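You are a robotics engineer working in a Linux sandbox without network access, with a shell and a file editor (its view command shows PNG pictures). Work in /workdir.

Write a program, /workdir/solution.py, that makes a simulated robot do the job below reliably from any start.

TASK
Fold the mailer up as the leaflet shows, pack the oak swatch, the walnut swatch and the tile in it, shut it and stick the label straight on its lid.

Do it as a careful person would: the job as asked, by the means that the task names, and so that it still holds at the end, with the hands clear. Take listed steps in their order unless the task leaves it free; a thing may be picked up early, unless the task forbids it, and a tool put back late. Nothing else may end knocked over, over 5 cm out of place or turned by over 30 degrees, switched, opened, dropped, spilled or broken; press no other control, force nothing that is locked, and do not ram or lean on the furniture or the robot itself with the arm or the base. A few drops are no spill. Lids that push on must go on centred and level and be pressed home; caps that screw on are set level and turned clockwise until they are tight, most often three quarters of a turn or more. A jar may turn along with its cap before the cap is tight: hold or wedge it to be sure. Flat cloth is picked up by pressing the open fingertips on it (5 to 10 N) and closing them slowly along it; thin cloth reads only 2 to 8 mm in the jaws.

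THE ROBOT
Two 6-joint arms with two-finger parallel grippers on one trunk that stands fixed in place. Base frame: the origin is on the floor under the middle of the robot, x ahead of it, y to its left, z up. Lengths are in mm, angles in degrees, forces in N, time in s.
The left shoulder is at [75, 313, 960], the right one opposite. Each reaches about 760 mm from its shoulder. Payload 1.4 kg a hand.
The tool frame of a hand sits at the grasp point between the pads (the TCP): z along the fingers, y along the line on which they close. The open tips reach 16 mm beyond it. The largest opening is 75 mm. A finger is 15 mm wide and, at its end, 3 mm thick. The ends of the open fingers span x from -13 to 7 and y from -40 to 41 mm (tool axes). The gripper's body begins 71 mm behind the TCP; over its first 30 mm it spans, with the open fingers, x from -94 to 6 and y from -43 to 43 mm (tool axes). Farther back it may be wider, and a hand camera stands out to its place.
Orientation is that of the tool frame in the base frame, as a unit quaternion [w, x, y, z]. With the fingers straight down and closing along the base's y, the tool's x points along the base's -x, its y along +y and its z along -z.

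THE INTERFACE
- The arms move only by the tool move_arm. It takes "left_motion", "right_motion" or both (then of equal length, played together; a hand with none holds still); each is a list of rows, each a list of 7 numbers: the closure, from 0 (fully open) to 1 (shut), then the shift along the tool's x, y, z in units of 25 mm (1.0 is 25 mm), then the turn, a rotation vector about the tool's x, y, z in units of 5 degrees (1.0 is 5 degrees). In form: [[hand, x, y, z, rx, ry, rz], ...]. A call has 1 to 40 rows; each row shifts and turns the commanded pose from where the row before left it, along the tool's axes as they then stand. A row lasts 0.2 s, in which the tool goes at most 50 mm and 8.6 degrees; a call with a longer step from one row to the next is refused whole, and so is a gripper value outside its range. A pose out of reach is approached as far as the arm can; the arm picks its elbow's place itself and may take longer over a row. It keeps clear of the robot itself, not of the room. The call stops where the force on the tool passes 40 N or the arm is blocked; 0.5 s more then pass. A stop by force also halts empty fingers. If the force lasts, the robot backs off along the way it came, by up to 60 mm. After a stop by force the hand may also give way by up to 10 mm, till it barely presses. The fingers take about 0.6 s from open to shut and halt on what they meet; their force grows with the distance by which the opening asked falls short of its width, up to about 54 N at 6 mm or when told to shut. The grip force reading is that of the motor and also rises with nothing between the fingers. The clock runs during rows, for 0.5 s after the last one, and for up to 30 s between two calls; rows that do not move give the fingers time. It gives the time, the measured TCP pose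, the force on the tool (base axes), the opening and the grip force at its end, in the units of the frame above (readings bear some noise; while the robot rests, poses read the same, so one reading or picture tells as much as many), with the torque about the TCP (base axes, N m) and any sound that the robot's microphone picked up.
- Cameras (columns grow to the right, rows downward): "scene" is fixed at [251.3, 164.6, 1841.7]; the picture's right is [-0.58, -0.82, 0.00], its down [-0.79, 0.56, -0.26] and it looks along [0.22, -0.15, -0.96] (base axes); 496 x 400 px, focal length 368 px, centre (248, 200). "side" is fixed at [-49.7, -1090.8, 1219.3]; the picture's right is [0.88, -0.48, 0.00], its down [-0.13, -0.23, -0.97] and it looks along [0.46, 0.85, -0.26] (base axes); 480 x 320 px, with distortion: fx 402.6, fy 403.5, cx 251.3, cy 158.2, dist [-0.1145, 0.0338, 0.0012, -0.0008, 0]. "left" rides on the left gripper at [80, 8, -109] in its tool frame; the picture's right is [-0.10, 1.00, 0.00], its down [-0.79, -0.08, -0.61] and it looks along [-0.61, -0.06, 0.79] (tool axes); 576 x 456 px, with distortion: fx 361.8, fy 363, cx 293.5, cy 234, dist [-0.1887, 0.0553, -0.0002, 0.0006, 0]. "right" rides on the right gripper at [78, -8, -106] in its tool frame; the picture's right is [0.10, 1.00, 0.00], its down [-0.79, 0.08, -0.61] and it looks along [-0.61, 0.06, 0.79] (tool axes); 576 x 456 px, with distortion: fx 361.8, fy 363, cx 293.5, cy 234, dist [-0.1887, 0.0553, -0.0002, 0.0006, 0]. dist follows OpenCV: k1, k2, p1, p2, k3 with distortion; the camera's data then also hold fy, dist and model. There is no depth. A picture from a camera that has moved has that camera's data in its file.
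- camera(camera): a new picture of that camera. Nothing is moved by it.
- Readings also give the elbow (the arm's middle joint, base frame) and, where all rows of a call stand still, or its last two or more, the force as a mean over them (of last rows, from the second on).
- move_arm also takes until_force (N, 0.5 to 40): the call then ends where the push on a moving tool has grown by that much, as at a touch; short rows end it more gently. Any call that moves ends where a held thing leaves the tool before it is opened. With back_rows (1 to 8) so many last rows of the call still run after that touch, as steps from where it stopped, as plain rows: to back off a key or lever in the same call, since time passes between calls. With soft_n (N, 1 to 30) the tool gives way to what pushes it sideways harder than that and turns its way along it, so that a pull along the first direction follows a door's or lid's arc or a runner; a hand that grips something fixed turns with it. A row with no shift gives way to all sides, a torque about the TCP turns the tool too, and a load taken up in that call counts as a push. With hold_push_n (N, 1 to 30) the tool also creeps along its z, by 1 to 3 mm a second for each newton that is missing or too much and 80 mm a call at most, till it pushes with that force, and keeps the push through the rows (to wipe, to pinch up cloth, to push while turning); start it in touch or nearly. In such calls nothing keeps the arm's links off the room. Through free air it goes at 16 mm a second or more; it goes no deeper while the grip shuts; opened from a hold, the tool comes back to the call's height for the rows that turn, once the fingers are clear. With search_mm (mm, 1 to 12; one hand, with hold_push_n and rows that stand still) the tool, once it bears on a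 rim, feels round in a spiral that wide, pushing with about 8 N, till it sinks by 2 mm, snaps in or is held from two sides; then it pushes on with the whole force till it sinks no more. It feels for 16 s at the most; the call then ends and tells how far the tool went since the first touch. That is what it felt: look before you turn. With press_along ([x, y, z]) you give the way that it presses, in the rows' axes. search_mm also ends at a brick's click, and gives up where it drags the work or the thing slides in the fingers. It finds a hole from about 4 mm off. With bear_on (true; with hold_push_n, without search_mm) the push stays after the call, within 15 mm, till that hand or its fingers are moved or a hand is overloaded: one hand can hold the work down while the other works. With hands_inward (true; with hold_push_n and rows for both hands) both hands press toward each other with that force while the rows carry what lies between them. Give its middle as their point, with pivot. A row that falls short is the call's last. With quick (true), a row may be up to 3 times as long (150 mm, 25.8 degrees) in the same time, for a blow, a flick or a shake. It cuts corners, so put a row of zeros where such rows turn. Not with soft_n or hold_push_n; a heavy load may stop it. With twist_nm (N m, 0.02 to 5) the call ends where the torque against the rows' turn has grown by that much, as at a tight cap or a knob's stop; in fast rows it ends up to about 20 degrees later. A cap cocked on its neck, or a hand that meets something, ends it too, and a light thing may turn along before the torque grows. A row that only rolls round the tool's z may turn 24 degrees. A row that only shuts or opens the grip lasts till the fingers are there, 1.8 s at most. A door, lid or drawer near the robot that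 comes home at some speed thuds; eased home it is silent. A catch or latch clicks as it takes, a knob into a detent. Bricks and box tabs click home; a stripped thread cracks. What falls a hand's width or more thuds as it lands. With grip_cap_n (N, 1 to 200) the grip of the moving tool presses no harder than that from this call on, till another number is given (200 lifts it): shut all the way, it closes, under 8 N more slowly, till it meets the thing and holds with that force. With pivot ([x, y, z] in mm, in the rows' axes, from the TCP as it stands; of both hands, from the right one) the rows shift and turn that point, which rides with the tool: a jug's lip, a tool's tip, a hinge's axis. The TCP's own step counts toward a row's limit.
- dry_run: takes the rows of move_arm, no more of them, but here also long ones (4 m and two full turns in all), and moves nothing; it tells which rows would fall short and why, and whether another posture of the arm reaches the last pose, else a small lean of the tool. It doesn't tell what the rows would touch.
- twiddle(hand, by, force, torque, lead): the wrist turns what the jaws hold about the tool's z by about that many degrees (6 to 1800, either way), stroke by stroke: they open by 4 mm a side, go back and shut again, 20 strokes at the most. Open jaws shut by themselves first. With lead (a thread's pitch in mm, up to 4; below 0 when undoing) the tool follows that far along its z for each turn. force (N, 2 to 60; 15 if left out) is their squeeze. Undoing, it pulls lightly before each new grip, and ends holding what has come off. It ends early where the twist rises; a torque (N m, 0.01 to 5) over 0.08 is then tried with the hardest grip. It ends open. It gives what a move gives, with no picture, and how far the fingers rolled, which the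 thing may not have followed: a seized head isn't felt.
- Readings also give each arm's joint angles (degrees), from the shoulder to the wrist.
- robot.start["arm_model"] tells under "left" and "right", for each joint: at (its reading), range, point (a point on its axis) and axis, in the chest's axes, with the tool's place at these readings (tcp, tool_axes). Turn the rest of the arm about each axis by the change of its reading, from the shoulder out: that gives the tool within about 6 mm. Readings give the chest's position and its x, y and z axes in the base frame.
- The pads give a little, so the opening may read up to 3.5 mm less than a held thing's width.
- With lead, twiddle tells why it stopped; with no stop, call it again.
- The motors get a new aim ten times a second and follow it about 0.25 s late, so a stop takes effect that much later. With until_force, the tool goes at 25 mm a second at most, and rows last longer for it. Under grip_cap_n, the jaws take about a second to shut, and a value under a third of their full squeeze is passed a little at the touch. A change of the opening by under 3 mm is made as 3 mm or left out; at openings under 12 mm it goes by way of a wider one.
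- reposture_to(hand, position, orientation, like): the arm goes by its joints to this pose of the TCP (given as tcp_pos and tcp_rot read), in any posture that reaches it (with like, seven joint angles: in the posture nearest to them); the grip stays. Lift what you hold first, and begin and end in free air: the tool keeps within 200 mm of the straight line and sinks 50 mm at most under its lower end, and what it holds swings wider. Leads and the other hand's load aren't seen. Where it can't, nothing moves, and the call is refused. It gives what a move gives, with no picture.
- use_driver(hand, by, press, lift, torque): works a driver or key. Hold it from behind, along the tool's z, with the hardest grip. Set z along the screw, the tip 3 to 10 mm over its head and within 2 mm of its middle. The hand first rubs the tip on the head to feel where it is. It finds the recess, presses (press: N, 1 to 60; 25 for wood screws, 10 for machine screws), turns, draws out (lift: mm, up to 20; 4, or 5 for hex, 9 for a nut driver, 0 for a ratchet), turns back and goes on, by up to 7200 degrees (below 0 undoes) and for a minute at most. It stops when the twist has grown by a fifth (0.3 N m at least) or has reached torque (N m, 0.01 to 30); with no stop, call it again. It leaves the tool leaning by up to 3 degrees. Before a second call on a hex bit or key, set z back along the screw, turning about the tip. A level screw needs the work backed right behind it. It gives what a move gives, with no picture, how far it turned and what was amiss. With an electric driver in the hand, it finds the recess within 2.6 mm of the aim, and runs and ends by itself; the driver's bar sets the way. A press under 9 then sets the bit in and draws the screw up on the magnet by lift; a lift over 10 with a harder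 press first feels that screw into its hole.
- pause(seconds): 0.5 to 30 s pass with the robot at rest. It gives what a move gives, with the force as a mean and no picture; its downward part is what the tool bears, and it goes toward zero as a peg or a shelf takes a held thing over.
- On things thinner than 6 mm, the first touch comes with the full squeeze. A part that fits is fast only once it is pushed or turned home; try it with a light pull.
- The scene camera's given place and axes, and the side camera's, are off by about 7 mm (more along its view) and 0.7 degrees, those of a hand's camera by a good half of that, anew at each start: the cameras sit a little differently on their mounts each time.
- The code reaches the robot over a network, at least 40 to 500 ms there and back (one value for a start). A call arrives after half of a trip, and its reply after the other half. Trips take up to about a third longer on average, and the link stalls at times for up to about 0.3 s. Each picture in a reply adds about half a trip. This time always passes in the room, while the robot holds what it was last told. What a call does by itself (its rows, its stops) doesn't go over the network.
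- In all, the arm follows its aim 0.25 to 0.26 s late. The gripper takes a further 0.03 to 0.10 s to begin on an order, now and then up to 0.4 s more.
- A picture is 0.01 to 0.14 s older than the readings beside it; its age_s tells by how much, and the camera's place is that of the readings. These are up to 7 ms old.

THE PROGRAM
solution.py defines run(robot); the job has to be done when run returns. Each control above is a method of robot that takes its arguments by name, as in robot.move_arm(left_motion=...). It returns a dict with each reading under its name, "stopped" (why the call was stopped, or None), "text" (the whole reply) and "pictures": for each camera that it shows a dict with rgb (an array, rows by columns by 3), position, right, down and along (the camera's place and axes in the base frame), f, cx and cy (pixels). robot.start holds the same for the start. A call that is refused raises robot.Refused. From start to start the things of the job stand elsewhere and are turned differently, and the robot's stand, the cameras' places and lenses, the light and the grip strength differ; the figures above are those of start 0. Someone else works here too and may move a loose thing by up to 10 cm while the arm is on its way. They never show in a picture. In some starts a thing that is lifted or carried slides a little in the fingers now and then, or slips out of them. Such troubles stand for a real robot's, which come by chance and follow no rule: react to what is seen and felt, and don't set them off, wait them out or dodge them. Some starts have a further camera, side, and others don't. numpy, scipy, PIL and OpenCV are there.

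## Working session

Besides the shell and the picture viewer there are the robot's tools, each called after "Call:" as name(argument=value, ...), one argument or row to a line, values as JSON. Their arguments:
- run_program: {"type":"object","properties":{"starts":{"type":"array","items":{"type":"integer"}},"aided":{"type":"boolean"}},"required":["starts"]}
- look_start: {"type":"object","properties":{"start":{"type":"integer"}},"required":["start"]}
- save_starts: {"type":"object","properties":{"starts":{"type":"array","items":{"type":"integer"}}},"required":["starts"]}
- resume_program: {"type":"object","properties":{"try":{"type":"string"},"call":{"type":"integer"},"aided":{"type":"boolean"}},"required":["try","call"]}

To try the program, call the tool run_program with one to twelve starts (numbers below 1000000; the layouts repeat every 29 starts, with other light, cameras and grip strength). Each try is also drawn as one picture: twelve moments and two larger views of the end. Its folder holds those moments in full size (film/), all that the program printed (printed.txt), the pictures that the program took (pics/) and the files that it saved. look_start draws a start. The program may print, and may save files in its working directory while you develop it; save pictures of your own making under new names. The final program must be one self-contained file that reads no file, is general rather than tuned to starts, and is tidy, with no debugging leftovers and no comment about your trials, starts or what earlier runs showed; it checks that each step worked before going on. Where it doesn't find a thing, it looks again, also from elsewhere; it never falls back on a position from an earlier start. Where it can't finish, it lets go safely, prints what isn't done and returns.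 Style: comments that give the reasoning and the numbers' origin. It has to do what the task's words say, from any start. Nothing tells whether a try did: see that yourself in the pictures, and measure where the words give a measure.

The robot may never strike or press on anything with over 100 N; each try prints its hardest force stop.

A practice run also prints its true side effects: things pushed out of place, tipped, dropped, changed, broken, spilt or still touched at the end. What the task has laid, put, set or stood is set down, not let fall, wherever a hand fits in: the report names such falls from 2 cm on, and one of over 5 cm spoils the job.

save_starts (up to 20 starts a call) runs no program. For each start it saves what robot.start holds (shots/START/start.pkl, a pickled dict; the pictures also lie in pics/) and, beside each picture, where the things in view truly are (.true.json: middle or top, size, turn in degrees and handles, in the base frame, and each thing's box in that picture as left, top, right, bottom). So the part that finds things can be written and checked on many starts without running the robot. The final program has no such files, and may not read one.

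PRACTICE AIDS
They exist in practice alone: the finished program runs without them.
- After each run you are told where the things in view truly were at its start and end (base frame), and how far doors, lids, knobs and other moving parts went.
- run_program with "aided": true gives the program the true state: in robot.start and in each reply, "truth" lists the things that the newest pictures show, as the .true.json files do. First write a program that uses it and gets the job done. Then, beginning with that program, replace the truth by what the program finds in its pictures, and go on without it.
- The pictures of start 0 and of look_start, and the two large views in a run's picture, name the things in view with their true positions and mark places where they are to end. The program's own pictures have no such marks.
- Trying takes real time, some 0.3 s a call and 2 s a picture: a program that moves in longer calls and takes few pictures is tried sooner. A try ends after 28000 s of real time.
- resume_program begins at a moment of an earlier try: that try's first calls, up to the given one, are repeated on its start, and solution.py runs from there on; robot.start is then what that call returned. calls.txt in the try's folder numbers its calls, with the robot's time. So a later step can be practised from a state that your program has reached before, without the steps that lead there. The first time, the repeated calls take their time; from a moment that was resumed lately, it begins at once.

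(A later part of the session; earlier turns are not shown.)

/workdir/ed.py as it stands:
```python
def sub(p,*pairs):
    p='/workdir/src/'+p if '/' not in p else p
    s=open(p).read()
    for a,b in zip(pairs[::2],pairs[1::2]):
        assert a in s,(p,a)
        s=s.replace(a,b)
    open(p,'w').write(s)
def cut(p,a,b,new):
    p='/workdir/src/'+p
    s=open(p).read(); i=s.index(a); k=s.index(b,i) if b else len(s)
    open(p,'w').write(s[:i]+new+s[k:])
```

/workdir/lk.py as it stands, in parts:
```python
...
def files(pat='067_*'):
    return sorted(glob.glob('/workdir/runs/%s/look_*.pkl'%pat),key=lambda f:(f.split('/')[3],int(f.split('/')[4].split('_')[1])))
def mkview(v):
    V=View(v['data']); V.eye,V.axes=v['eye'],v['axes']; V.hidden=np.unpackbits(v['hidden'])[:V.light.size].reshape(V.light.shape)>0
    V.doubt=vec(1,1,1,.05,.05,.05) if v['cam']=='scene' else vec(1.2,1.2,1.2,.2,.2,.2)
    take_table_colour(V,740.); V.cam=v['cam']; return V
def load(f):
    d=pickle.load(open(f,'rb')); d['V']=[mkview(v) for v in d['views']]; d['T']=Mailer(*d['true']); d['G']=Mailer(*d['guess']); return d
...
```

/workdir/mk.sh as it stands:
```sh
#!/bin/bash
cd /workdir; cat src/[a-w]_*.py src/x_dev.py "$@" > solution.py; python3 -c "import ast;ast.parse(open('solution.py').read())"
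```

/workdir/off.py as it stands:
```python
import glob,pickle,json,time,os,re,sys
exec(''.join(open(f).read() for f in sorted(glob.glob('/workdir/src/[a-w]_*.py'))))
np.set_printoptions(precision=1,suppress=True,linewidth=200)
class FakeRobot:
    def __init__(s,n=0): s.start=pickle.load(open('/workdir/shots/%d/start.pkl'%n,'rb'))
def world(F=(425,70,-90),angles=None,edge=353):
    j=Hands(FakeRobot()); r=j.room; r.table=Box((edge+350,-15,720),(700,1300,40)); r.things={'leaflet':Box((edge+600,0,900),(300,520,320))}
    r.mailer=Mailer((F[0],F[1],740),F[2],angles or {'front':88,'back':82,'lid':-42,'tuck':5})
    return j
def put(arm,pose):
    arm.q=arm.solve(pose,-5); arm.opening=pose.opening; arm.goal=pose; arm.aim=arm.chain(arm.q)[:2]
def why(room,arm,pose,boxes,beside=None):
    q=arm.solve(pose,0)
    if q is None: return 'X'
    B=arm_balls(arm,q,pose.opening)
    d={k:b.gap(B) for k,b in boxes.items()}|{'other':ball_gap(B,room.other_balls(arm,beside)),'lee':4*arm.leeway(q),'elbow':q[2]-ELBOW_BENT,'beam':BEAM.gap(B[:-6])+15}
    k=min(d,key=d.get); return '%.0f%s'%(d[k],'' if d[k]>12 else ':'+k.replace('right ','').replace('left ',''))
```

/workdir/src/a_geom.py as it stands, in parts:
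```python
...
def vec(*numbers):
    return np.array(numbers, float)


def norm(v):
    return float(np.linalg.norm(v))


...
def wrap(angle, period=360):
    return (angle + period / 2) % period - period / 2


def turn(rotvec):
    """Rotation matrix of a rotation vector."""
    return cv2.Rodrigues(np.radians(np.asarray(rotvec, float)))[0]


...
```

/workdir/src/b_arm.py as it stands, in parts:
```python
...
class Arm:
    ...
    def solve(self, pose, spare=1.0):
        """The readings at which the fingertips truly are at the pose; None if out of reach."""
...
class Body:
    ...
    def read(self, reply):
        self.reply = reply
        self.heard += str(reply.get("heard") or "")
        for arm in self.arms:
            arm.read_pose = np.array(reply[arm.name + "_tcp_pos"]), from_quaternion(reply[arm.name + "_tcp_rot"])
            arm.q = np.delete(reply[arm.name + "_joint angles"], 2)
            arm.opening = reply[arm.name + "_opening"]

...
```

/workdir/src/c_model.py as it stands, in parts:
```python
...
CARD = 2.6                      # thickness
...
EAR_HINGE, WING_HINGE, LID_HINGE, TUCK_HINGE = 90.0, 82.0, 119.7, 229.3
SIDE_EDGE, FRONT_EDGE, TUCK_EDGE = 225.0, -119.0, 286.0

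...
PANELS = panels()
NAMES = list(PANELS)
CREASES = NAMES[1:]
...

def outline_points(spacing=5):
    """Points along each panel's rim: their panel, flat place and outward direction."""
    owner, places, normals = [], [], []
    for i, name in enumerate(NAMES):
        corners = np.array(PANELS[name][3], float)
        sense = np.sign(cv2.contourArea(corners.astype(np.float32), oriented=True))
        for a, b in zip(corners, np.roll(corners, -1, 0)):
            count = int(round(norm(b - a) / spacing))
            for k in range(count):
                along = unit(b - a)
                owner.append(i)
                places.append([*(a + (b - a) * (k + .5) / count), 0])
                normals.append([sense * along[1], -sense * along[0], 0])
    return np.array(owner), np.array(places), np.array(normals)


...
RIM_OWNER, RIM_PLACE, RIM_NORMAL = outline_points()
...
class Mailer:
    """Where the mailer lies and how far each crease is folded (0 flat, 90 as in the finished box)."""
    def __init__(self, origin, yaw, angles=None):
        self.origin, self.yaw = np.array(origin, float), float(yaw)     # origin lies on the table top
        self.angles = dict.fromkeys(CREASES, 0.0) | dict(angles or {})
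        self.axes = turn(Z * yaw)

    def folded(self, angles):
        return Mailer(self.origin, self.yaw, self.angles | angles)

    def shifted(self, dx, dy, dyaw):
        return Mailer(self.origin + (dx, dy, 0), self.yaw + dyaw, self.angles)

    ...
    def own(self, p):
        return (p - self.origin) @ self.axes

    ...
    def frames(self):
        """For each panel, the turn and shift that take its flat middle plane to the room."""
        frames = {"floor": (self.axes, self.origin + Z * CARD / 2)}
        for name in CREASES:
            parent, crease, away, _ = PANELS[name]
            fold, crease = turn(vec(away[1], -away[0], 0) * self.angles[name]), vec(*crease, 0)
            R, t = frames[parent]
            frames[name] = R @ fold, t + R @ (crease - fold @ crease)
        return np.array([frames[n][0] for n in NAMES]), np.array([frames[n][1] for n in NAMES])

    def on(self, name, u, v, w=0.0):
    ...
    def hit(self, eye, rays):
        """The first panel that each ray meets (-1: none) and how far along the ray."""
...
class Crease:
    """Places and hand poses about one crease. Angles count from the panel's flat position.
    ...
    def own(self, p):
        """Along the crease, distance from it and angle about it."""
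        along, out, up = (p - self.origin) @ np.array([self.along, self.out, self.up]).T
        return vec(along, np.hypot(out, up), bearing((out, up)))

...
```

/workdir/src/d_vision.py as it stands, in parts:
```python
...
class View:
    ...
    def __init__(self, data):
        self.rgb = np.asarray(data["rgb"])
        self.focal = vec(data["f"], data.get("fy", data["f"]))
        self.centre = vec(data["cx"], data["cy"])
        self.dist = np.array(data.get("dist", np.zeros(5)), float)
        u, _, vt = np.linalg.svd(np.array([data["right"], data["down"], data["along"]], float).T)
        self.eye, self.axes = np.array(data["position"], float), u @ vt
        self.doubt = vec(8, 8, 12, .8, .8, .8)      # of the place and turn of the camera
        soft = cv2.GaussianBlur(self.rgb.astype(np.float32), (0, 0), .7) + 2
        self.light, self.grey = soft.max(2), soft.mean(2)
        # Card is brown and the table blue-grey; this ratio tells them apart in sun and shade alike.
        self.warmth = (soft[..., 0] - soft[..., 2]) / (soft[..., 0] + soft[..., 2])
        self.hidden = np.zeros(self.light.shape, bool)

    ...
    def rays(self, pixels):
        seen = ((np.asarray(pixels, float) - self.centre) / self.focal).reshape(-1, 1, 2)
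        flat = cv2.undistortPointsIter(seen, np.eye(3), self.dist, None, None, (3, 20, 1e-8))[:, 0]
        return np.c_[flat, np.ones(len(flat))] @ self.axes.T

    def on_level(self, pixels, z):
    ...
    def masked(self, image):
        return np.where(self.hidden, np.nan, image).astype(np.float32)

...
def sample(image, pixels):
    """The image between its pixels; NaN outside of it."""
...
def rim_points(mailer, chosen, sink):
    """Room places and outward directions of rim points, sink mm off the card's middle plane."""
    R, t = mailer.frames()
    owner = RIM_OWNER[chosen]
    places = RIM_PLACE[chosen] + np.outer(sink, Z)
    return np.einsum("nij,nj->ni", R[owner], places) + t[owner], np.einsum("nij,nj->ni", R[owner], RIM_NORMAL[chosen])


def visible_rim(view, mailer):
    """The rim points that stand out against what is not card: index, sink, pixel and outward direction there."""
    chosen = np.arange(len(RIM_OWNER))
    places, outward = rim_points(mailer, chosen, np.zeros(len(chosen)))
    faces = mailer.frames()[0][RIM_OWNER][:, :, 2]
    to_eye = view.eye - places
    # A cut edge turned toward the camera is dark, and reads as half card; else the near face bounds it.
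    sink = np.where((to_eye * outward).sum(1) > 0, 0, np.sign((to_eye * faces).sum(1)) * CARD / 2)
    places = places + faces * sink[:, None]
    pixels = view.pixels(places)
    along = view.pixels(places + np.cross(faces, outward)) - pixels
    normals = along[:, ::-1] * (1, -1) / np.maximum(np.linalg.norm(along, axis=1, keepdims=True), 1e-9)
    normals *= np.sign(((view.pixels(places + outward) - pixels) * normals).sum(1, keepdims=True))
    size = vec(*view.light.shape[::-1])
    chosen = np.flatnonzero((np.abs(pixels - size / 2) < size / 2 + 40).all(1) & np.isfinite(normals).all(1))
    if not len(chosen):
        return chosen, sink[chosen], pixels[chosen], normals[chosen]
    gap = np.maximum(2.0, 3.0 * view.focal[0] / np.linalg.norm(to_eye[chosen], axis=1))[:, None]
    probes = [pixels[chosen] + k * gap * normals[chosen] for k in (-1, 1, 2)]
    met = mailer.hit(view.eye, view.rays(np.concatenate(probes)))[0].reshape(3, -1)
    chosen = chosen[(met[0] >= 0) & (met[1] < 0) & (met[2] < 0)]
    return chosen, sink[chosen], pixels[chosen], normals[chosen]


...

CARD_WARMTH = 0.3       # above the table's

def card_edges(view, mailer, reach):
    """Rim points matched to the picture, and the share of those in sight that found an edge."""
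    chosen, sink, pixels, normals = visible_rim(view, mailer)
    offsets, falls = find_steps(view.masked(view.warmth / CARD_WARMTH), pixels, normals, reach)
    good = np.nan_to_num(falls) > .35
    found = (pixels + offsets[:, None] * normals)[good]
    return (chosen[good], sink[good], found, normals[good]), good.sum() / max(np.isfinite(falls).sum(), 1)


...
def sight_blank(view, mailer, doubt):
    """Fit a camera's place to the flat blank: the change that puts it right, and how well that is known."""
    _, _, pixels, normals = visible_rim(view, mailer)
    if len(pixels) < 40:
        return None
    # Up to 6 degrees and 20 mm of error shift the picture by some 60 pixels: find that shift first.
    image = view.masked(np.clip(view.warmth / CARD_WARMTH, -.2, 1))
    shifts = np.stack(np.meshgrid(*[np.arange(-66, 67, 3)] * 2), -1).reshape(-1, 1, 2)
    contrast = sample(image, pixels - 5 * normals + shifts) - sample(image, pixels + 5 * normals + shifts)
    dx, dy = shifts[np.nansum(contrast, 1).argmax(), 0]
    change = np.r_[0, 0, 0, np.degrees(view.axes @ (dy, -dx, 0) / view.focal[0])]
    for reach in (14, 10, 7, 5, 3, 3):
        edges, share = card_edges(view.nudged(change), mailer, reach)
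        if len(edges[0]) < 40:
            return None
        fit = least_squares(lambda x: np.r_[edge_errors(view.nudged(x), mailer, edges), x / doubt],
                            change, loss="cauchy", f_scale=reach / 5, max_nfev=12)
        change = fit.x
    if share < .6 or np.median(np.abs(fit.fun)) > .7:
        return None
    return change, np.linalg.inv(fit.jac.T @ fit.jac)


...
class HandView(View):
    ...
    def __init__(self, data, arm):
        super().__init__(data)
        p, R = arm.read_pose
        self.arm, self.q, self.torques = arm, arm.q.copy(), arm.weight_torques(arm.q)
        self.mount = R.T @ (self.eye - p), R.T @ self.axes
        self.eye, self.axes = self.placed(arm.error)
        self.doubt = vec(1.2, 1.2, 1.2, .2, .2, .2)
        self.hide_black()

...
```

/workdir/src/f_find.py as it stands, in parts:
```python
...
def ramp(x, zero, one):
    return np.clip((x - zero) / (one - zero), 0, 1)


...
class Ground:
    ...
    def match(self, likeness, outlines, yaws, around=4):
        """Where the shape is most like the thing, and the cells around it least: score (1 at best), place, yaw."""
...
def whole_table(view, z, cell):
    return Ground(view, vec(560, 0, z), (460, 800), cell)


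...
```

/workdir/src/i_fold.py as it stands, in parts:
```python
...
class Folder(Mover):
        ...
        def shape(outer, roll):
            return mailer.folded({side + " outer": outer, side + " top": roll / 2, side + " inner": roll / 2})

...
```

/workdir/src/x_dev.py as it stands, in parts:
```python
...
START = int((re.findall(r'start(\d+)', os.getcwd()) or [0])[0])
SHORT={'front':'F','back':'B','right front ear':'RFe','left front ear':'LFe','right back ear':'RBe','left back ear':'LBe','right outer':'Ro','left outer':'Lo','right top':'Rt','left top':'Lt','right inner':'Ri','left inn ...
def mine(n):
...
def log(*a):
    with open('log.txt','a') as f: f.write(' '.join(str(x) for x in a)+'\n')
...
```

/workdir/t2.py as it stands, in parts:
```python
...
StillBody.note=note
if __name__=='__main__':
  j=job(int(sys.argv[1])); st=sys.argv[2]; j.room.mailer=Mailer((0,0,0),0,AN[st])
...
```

View /workdir/v/a.png

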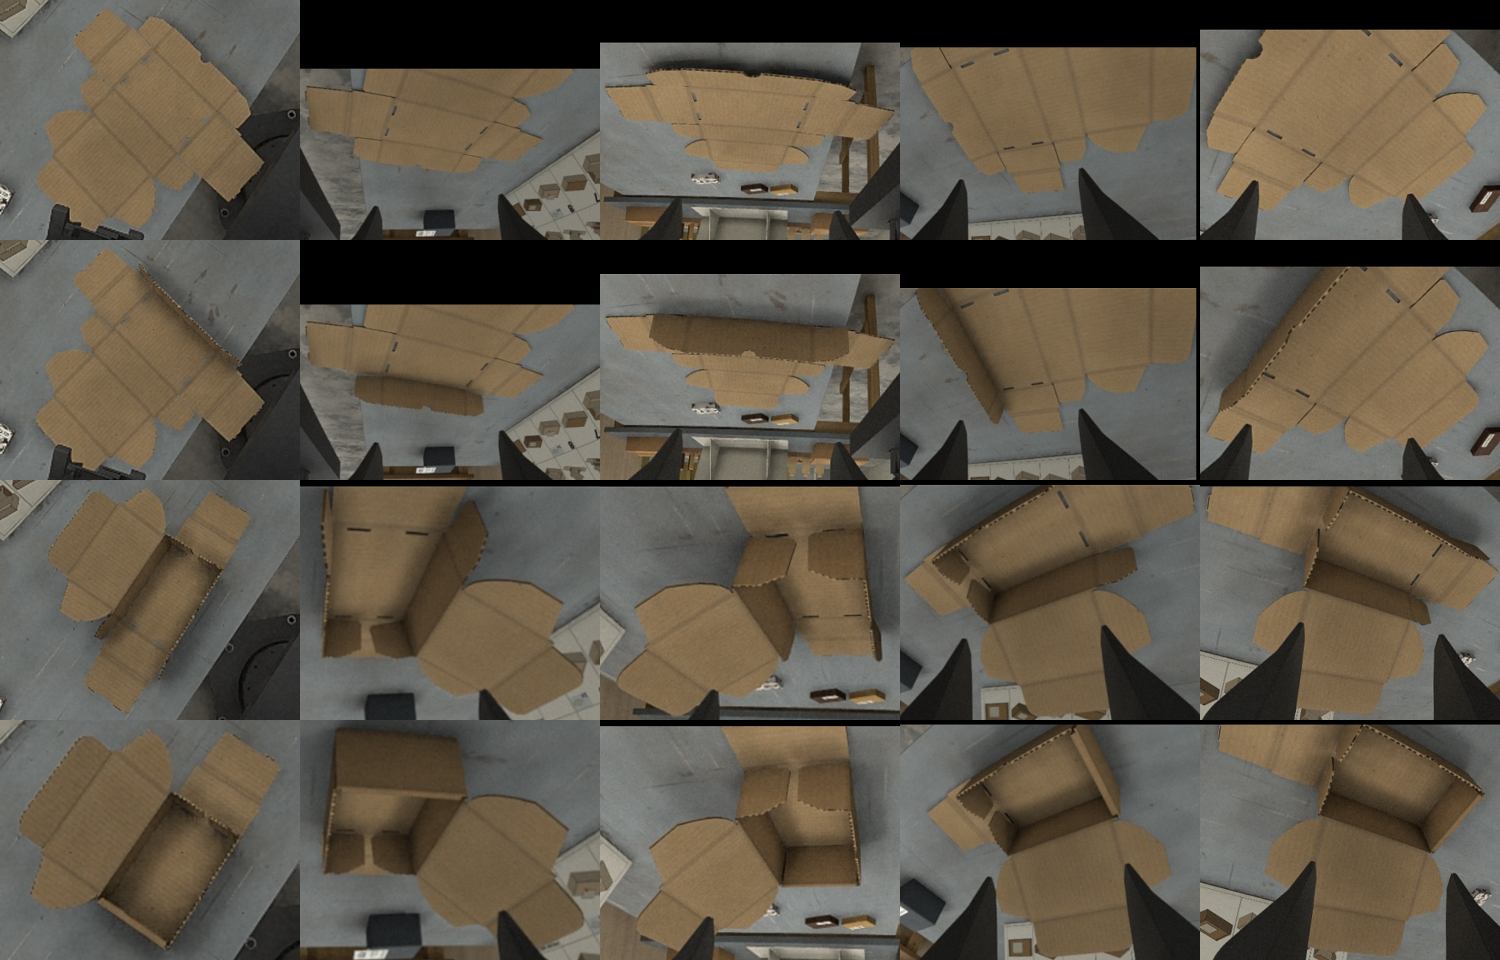

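View /workdir/v/b.png

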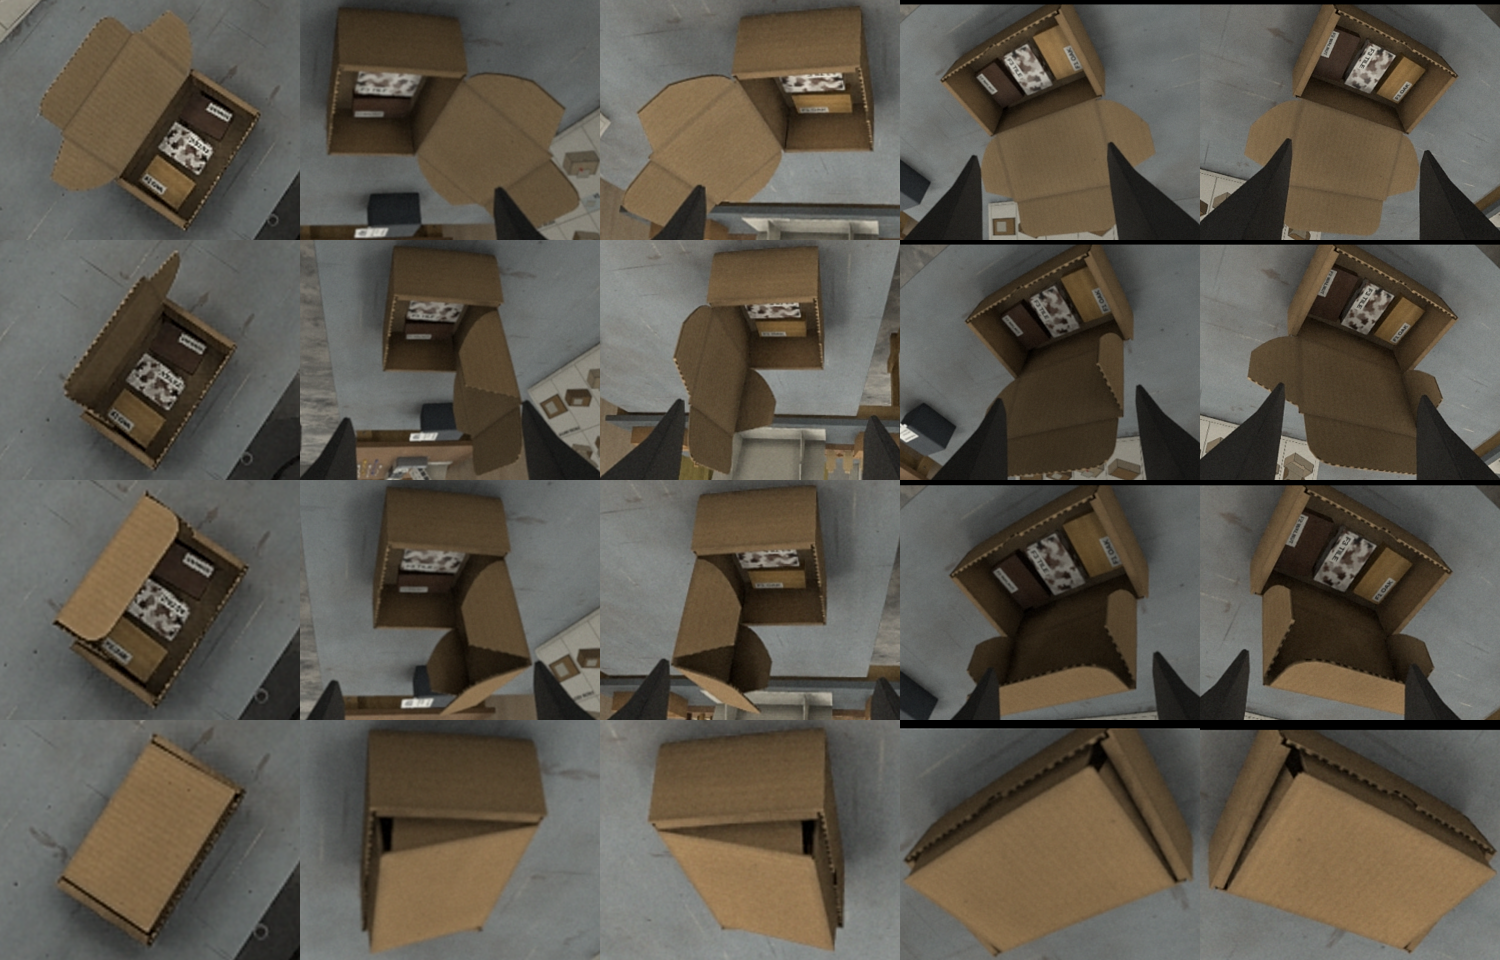

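```bash
cd /workdir && python3 - <<'E'
from ed import *
cut('d_vision.py','def visible_rim(','CARD_WARMTH =','''Rim = namedtuple("Rim", "index sink pixels normals length free")


def visible_rim(view, mailer):
    """The rim points at which the picture should show an edge, with the outward direction there and the
    pixels of edge that each stands for. Free ones stand out against what is not card."""
    R, t = mailer.frames()
    places, outward = rim_points(mailer, slice(None), np.zeros(len(RIM_OWNER)))
    faces, to_eye = R[RIM_OWNER, :, 2], view.eye - places
    # A cut edge turned toward the camera is dark, and reads as half card; else the near face bounds it.
    sink = np.where((to_eye * outward).sum(1) > 0, 0, np.sign((to_eye * faces).sum(1)) * CARD / 2)
    places = places + faces * sink[:, None]
    pixels = view.pixels(places)
    along = view.pixels(places + np.cross(faces, outward)) - pixels
    length = np.linalg.norm(along, axis=1)
    normals = along[:, ::-1] * (1, -1) / np.maximum(length, 1e-9)[:, None]
    normals *= np.sign(((view.pixels(places + outward) - pixels) * normals).sum(1, keepdims=True))
    size = vec(*view.light.shape[::-1])
    i = np.flatnonzero((np.abs(pixels - size / 2) < size / 2 + 40).all(1) & np.isfinite(normals).all(1))
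    distance = np.linalg.norm(to_eye[i], axis=1)
    gap = np.maximum(2.0, 3.0 * view.focal[0] / distance)[:, None]
    probes = view.rays(np.concatenate([pixels[i] + k * gap * normals[i] for k in (-1, 1, 2)]))
    met, far = (each.reshape(4, -1) for each in mailer.hit(view.eye, np.vstack([probes, -to_eye[i]])))
    free = (met[0] >= 0) & (met[1] < 0) & (met[2] < 0)
    flush = (np.abs(R[:, :, 2] @ R[:, :, 2].T) > .9)[RIM_OWNER[i], met[:2]] & (met[:2] >= 0)
    flush &= np.abs(((to_eye[i] + t[met[:2]] - view.eye) * R[met[:2], :, 2]).sum(2)) < 6
    shown = free | ~flush.all(0) & ((1 - far[3]) * distance < 3)
    i = i[shown]
    return Rim(i, sink[i] * free[shown], pixels[i], normals[i], RIM_SPACING * length[i], free[shown])


def free_rim(view, mailer):
    rim = visible_rim(view, mailer)
    return [each[rim.free] for each in rim[:4]]


def find_peaks(profiles, offsets):
    """The offset about which each profile is highest, and its height; NaN if part of it is not seen."""
    whole, profiles = np.isfinite(profiles).all(1), np.nan_to_num(profiles)
    near = np.abs(offsets - offsets[profiles.argmax(1), None]) < 3
    weights = np.clip(profiles - .7 * profiles.max(1, keepdims=True), 0, None) * near
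    return (weights * offsets).sum(1) / (weights.sum(1) + 1e-9), np.where(whole, profiles.max(1), np.nan)


def find_steps(image, pixels, normals, reach):
    """How far along each normal the image falls most steeply, and by how much."""
    offsets = np.arange(-reach - 2, reach + 2.01, .5)
    profile = sample(image, pixels[:, None] + normals[:, None] * offsets[:, None])
    return find_peaks((profile[:, :-8] + profile[:, 2:-6] - profile[:, 6:-2] - profile[:, 8:]) / 2, offsets[4:-4])


''')
sub('d_vision.py','chosen, sink, pixels, normals = visible_rim(view, mailer)','chosen, sink, pixels, normals = free_rim(view, mailer)','_, _, pixels, normals = visible_rim(view, mailer)','_, _, pixels, normals = free_rim(view, mailer)',
'''        seen = ((np.asarray(pixels, float) - self.centre) / self.focal).reshape(-1, 1, 2)
''','''        seen = ((np.asarray(pixels, float) - self.centre) / self.focal).reshape(-1, 1, 2)
        if not len(seen):
            return np.zeros((0, 3))
''')
sub('c_model.py','def outline_points(spacing=5):','def outline_points():','/ spacing))','/ RIM_SPACING))','SIDE_EDGE, FRONT_EDGE, TUCK_EDGE = 225.0, -119.0, 286.0','SIDE_EDGE, TUCK_EDGE = 225.0, 286.0\nRIM_SPACING = 5.0               # of the points that stand for its outline')
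sub('c_model.py','''        self.axes = turn(Z * yaw)
''','''        self.axes, self.known_frames = turn(Z * yaw), None
''','''        frames = {"floor": (self.axes, self.origin + Z * CARD / 2)}
        for name in CREASES:
            parent, crease, away, _ = PANELS[name]
            fold, crease = turn(vec(away[1], -away[0], 0) * self.angles[name]), vec(*crease, 0)
            R, t = frames[parent]
            frames[name] = R @ fold, t + R @ (crease - fold @ crease)
        return np.array([frames[n][0] for n in NAMES]), np.array([frames[n][1] for n in NAMES])
''','''        if not self.known_frames:
            frames = {"floor": (self.axes, self.origin + Z * CARD / 2)}
            for name in CREASES:
                parent, crease, away, _ = PANELS[name]
                fold, crease = turn(vec(away[1], -away[0], 0) * self.angles[name]), vec(*crease, 0)
                R, t = frames[parent]
                frames[name] = R @ fold, t + R @ (crease - fold @ crease)
            self.known_frames = [np.array(each) for each in zip(*frames.values())]
        return self.known_frames
''')
E
grep -n FRONT_EDGE src/*.py; cat > src/f_state.py <<'E'

# ---------------------------------------------------------------- how far the mailer is folded


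def borne_by(name):
    """The panel and all that hang on it."""
    return [name] + [each for child in CREASES if PANELS[child][0] == name for each in borne_by(child)]


BORNE = np.array([[each in borne_by(name) for each in NAMES] for name in CREASES])
# Creases that are bent in one stroke with another, and about how far for each degree of that.
FOLLOWERS = {"back": {"lid": -.6}} | {side + " outer": {side + " top": 1, side + " inner": 1} for side in ("left", "right")}


class Sighting:
    """A view made ready for matching the mailer's edges."""

    def __init__(self, view):
        self.view, self.shift = view, np.zeros(2)       # shift: the pixels by which the camera's place is off
        self.card = view.masked(view.warmth / CARD_WARMTH)
        dx, dy = (np.stack([cv2.Sobel(image, -1, *order) / 8 for image in (np.log(view.grey), view.warmth)])
                  for order in ((1, 0), (0, 1)))
        self.energy = np.dstack([view.masked(cv2.GaussianBlur(each.sum(0), (0, 0), 1)) for each in (dx * dx, dx * dy, dy * dy)])

    def scale(self, mailer):
        """Pixels to a millimetre."""
        return self.view.focal[0] / norm(mailer.origin - self.view.eye)

    def edges(self, mailer, reach):
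        """The visible rim, how far off the picture has each point's edge, and how plainly (0 to 1)."""
        rim, reach = visible_rim(self.view, mailer), np.ceil(2 * reach * self.scale(mailer)) / 2
        pixels, (x, y) = rim.pixels + self.shift, rim.normals.T
        offsets = np.arange(-reach, reach + .01, .5)
        energy = sample(self.energy, pixels[:, None] + rim.normals[:, None] * offsets[:, None])
        across = np.sqrt(np.abs(np.einsum("nij,jn->ni", energy, [x * x, 2 * x * y, y * y])))
        line, strength = find_peaks(across, offsets)
        step, fall = find_steps(self.card, pixels, rim.normals, reach)
        # Grain and corrugation change the brightness by up to 2 % a pixel, a change of shading by 6 %.
        plain = np.where(rim.free, np.maximum(ramp(fall, .2, .5), .5 * ramp(strength, .02, .06)), ramp(strength, .02, .06))
        return rim, np.where(rim.free & (fall > .35), step, line), plain

    def support(self, mailer):
        """For each panel, the millimetres of its rim that should show, and of those that do."""
        rim, _, plain = self.edges(mailer, 1.5)
        length = np.isfinite(plain) * rim.length / self.scale(mailer)
        return np.array([np.bincount(RIM_OWNER[rim.index], each, len(NAMES)) for each in (length, length * np.nan_to_num(plain))])


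def support(sightings, mailer):
    return sum(each.support(mailer) for each in sightings)


def merit(sightings, mailer):
    expected, found = support(sightings, mailer).sum(1)
    return found - .55 * expected


def place_mailer(view, mailer, yaws):
    """Where on the table its shape, as the scene camera would see it, best covers what is brown."""
    ground, best = whole_table(view, mailer.origin[2], 4), (-np.inf, mailer)
    brown = ramp(ground.warm, .08, .18)
    for yaw in yaws:
        turned, outlines = mailer.shifted(0, 0, yaw), []
        for name, R, t in zip(NAMES, *turned.frames()):
            rays = np.array(PANELS[name][3]) @ R[:, :2].T + t - view.eye
            outlines.append((view.eye - mailer.origin + rays * (mailer.origin[2] - view.eye[2]) / rays[:, 2:])[:, :2])
        score, place, _ = ground.match(brown, outlines, [0], 6)
        best = max(best, (score, Mailer(place, turned.yaw, mailer.angles)), key=lambda each: each[0])
    return best[1]


def refine(sightings, mailer, fixed, reaches):
    """Least squares on the edges: the place, the creases that are not fixed, and each picture's shift."""
    spread = np.r_[20, 20, 20, [.1 if name in fixed else 6 for name in CREASES],
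                   np.repeat([each.view.slack for each in sightings], 2)]
    total = np.r_[np.zeros(3 + len(CREASES)), np.concatenate([each.shift for each in sightings])]
    for reach in reaches:
        creases = [Crease(mailer, name) for name in CREASES]
        axes, origins = np.array([Z] + [c.axis for c in creases]), np.array([mailer.origin] + [c.origin for c in creases])
        normal, right = np.diag(spread ** -2.), -total / spread ** 2
        for k, each in enumerate(sightings):
            rim, off, plain = each.edges(mailer, reach)
            places = rim_points(mailer, rim.index, rim.sink)[0]
            pixels = each.view.pixels(places)
            outward = np.stack([((each.view.pixels(places + axis) - pixels) * rim.normals).sum(1) for axis in (X, Y, Z)], 1)
            rates = np.zeros((len(places), len(spread)))
            rates[:, :2] = outward[:, :2]
            rates[:, 2:3 + len(CREASES)] = np.radians((np.cross(axes, places[:, None] - origins) * outward[:, None]).sum(2))
            rates[:, 3:3 + len(CREASES)] *= BORNE[:, RIM_OWNER[rim.index]].T
            rates[:, 3 + len(CREASES) + 2 * k:][:, :2] = rim.normals
            off = off + ((rim.pixels - pixels) * rim.normals).sum(1) * rim.free
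            scale = each.scale(mailer)
            weights = np.nan_to_num(plain ** 2 * np.where(rim.free, 1, .3) * rim.length / (RIM_SPACING * scale)
                                    / (1 + (off / (.5 * reach * scale)) ** 2) / (.4 + scale ** 2))
            rates = np.nan_to_num(rates)
            normal += rates.T @ (weights[:, None] * rates)
            right += rates.T @ (weights * np.nan_to_num(off))
        change = np.linalg.solve(normal, right)
        total += change
        mailer = mailer.shifted(*change[:3]).folded({name: mailer.angles[name] + by for name, by in zip(CREASES, change[3:])})
        for each, shift in zip(sightings, total[3 + len(CREASES):].reshape(-1, 2)):
            each.shift = shift
    return mailer


def scan_crease(sightings, mailer, name):
    """The mailer with that crease as the pictures support it best, if they do so clearly better."""
    angles = np.arange(-84 if name == "lid" else -32, 101 if name in ("front", "lid") or name in FOLLOWERS else 141, 4.)
    shapes = [{name: angle} for angle in angles]
    if name in FOLLOWERS:
        shapes += [{name: angle} | {other: share * angle for other, share in FOLLOWERS[name].items()}
                   for angle in angles if 0 <= angle <= 92]
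    shapes = [mailer.folded(shape) for shape in shapes]
    merits = [merit(sightings, shape) for shape in shapes]
    return shapes[np.argmax(merits)] if max(merits) > merit(sightings, mailer) + 15 else mailer


def latched(mailer):
    """The creases that the side walls' tabs hold square."""
    angle, held = mailer.angles, []
    for side in ("left", "right"):
        if angle[side + " outer"] > 78 and angle[side + " top"] + angle[side + " inner"] > 150:
            held += [side + part for part in (" outer", " top", " inner", " front ear", " back ear")]
    return held + ["front", "back"] * (len(held) == 10)


def fit_mailer(views, guess, bent, yaws):
    """The mailer as the views show it (the first is the scene camera's), and the share of its rim found."""
    sightings = [Sighting(view) for view in views]
    fixed = [name for name in latched(guess) if name not in bent]
    starts = [refine(sightings, start, CREASES, (12, 8, 5, 3)) for start in (guess, place_mailer(views[0], guess, yaws))]
    mailer = max(starts, key=lambda start: merit(sightings, start))
    for doubtful in (bent, ()):
        mailer = refine(sightings, mailer, fixed, (5, 4, 3))
        for name in CREASES:
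            expected, found = support(sightings, mailer)[:, NAMES.index(name)]
            if name not in fixed and (name in doubtful or found < .6 * expected - 10):
                mailer = scan_crease(sightings, mailer, name)
    mailer = refine(sightings, mailer, fixed, (4, 3, 2.5, 2.5))
    expected, found = support(sightings, mailer).sum(1)
    return mailer.folded(dict.fromkeys(latched(mailer), 90.)), found / max(expected, 1)
E
python3 - <<'E'
from ed import *
sub('d_vision.py','''        self.doubt = vec(8, 8, 12, .8, .8, .8)      # of the place and turn of the camera
''','''        self.doubt = vec(8, 8, 12, .8, .8, .8)      # of the place and turn of the camera
        self.slack = .2                             # pixels by which it is still off once it is calibrated
''','''        self.doubt = vec(1.2, 1.2, 1.2, .2, .2, .2)
''','''        self.doubt, self.slack = vec(1.2, 1.2, 1.2, .2, .2, .2), 1.5
''')
sub('./lk.py','V.cam=v[\'cam\'];','V.cam=v[\'cam\']; V.slack=.2 if V.cam==\'scene\' else 1.5;')
E
cat > ev.py <<'E'
from lk import *
from multiprocessing import Pool
exec(re.search(r'SHORT=.*',open('src/x_dev.py').read())[0])
USE=eval(os.environ.get('USE','(0,1,2,3,4)'))
def one(f):
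    d=load(f); T=d['T']; t=time.time(); V=[v for i,v in enumerate(d['V']) if i in USE]
    M,share=fit_mailer(V,d['G'],d['creases'],range(-30,31,3))
    L=latched(T); hid=['tuck','left wing','right wing'] if T.angles['lid']>85 else []
    return dict(f=f,pose=np.r_[T.own(M.origin)[:2],wrap(M.yaw-T.yaw)],err={k:M.angles[k]-T.angles[k] for k in CREASES if (k not in L or k not in latched(M)) and k not in hid},T=T.angles,share=share,t=time.time()-t,tag=d['tag'],tilt=d['raw']['mailer'].get('tilt',0))
if __name__=='__main__':
    F=[f for p in sys.argv[1].split(',') for f in files(p) if 'park' not in f]; lim=float(sys.argv[2]) if len(sys.argv)>2 else 4
    if len(sys.argv)>3: F=[f for f in F if re.search(sys.argv[3],f)]
    cv2.setNumThreads(1); R=[r for r in Pool(2).map(one,F,1) if r['tilt']<10]; pickle.dump(R,open('cache/ev.pkl','wb'))
    for r in R:
        bad={k:e for k,e in r['err'].items() if abs(e)>lim}
        if bad or np.abs(r['pose']).max()>2.5 or r['share']<.7: print(r['f'][14:-4].replace('_start','_').replace('look_',''),r['pose'],'%.2f'%r['share'],*['%s%.0f%+.0f'%(SHORT[k],r['T'][k],e) for k,e in bad.items()])
    P=np.array([r['pose'] for r in R]); print(len(R),'pose mean',P.mean(0),'sd',P.std(0),'share',np.percentile([r['share'] for r in R],(0,5,50)).round(2).tolist(),'t %.1f'%np.mean([r['t'] for r in R]))
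    print(*['%s %+.1f~%.1f'%(SHORT[k],np.median(e),np.percentile(np.abs(e),90)) for k in CREASES for e in [[r['err'][k] for r in R if k in r['err'] and abs(r['T'][k])>5]] if e])
E
export OMP_NUM_THREADS=1 OPENBLAS_NUM_THREADS=1; time python3 ev.py 067_start7
```

```text
067_7/060_ [-0.8  0.3  0.1] 0.90 Lt0+6 Li0-7
067_7/168_slide_once [0.7 0.1 0.5] 0.89 Rt1+5 Ri0-7
067_7/234_fold_front [-0.3 -0.4  0.1] 0.89 Lt0+5
067_7/306_carry [-0.3  0.9 -0.1] 0.95 Rt0-7 Lt0-10 Li-0+5
067_7/347_fold_ears [-0.1  0.5  0.5] 0.95 Rt0-10 Lt-0-10 Li0+5
067_7/386_fold_ears [-0.6  0.6  0.1] 0.95 Rt-0-9 Lt-0-12 Li0+6
067_7/438_roll_side [ 0.1  1.1 -0.3] 0.96 Rt-0-8
067_7/743_shut_lid [-0.3  0.7 -0.1] 0.85 lid75+22 tuck101-21 Rw92+14 Lw93+13
067_7/768_shut_lid [-1.1 -1.6 -0.4] 0.96 Rw92+7 Lw93+8
067_7/797_carry [-1.1 -0.8 -0.4] 0.96 tuck98-6 Lw93+5
26 pose mean [-0.3  0.2  0.1] sd [0.6 0.7 0.2] share [0.85, 0.86, 0.95] t 4.6
F -0.9~1.4 B +0.0~0.3 lid +0.2~3.3 tuck -0.9~4.3 RFe +0.7~1.1 RBe +0.7~1.5 Rw +3.7~10.8 LFe +0.5~1.0 LBe -1.4~1.5 Lw +3.2~10.7
real	1m3.813s
user	2m1.210s
sys	0m0.728s
```

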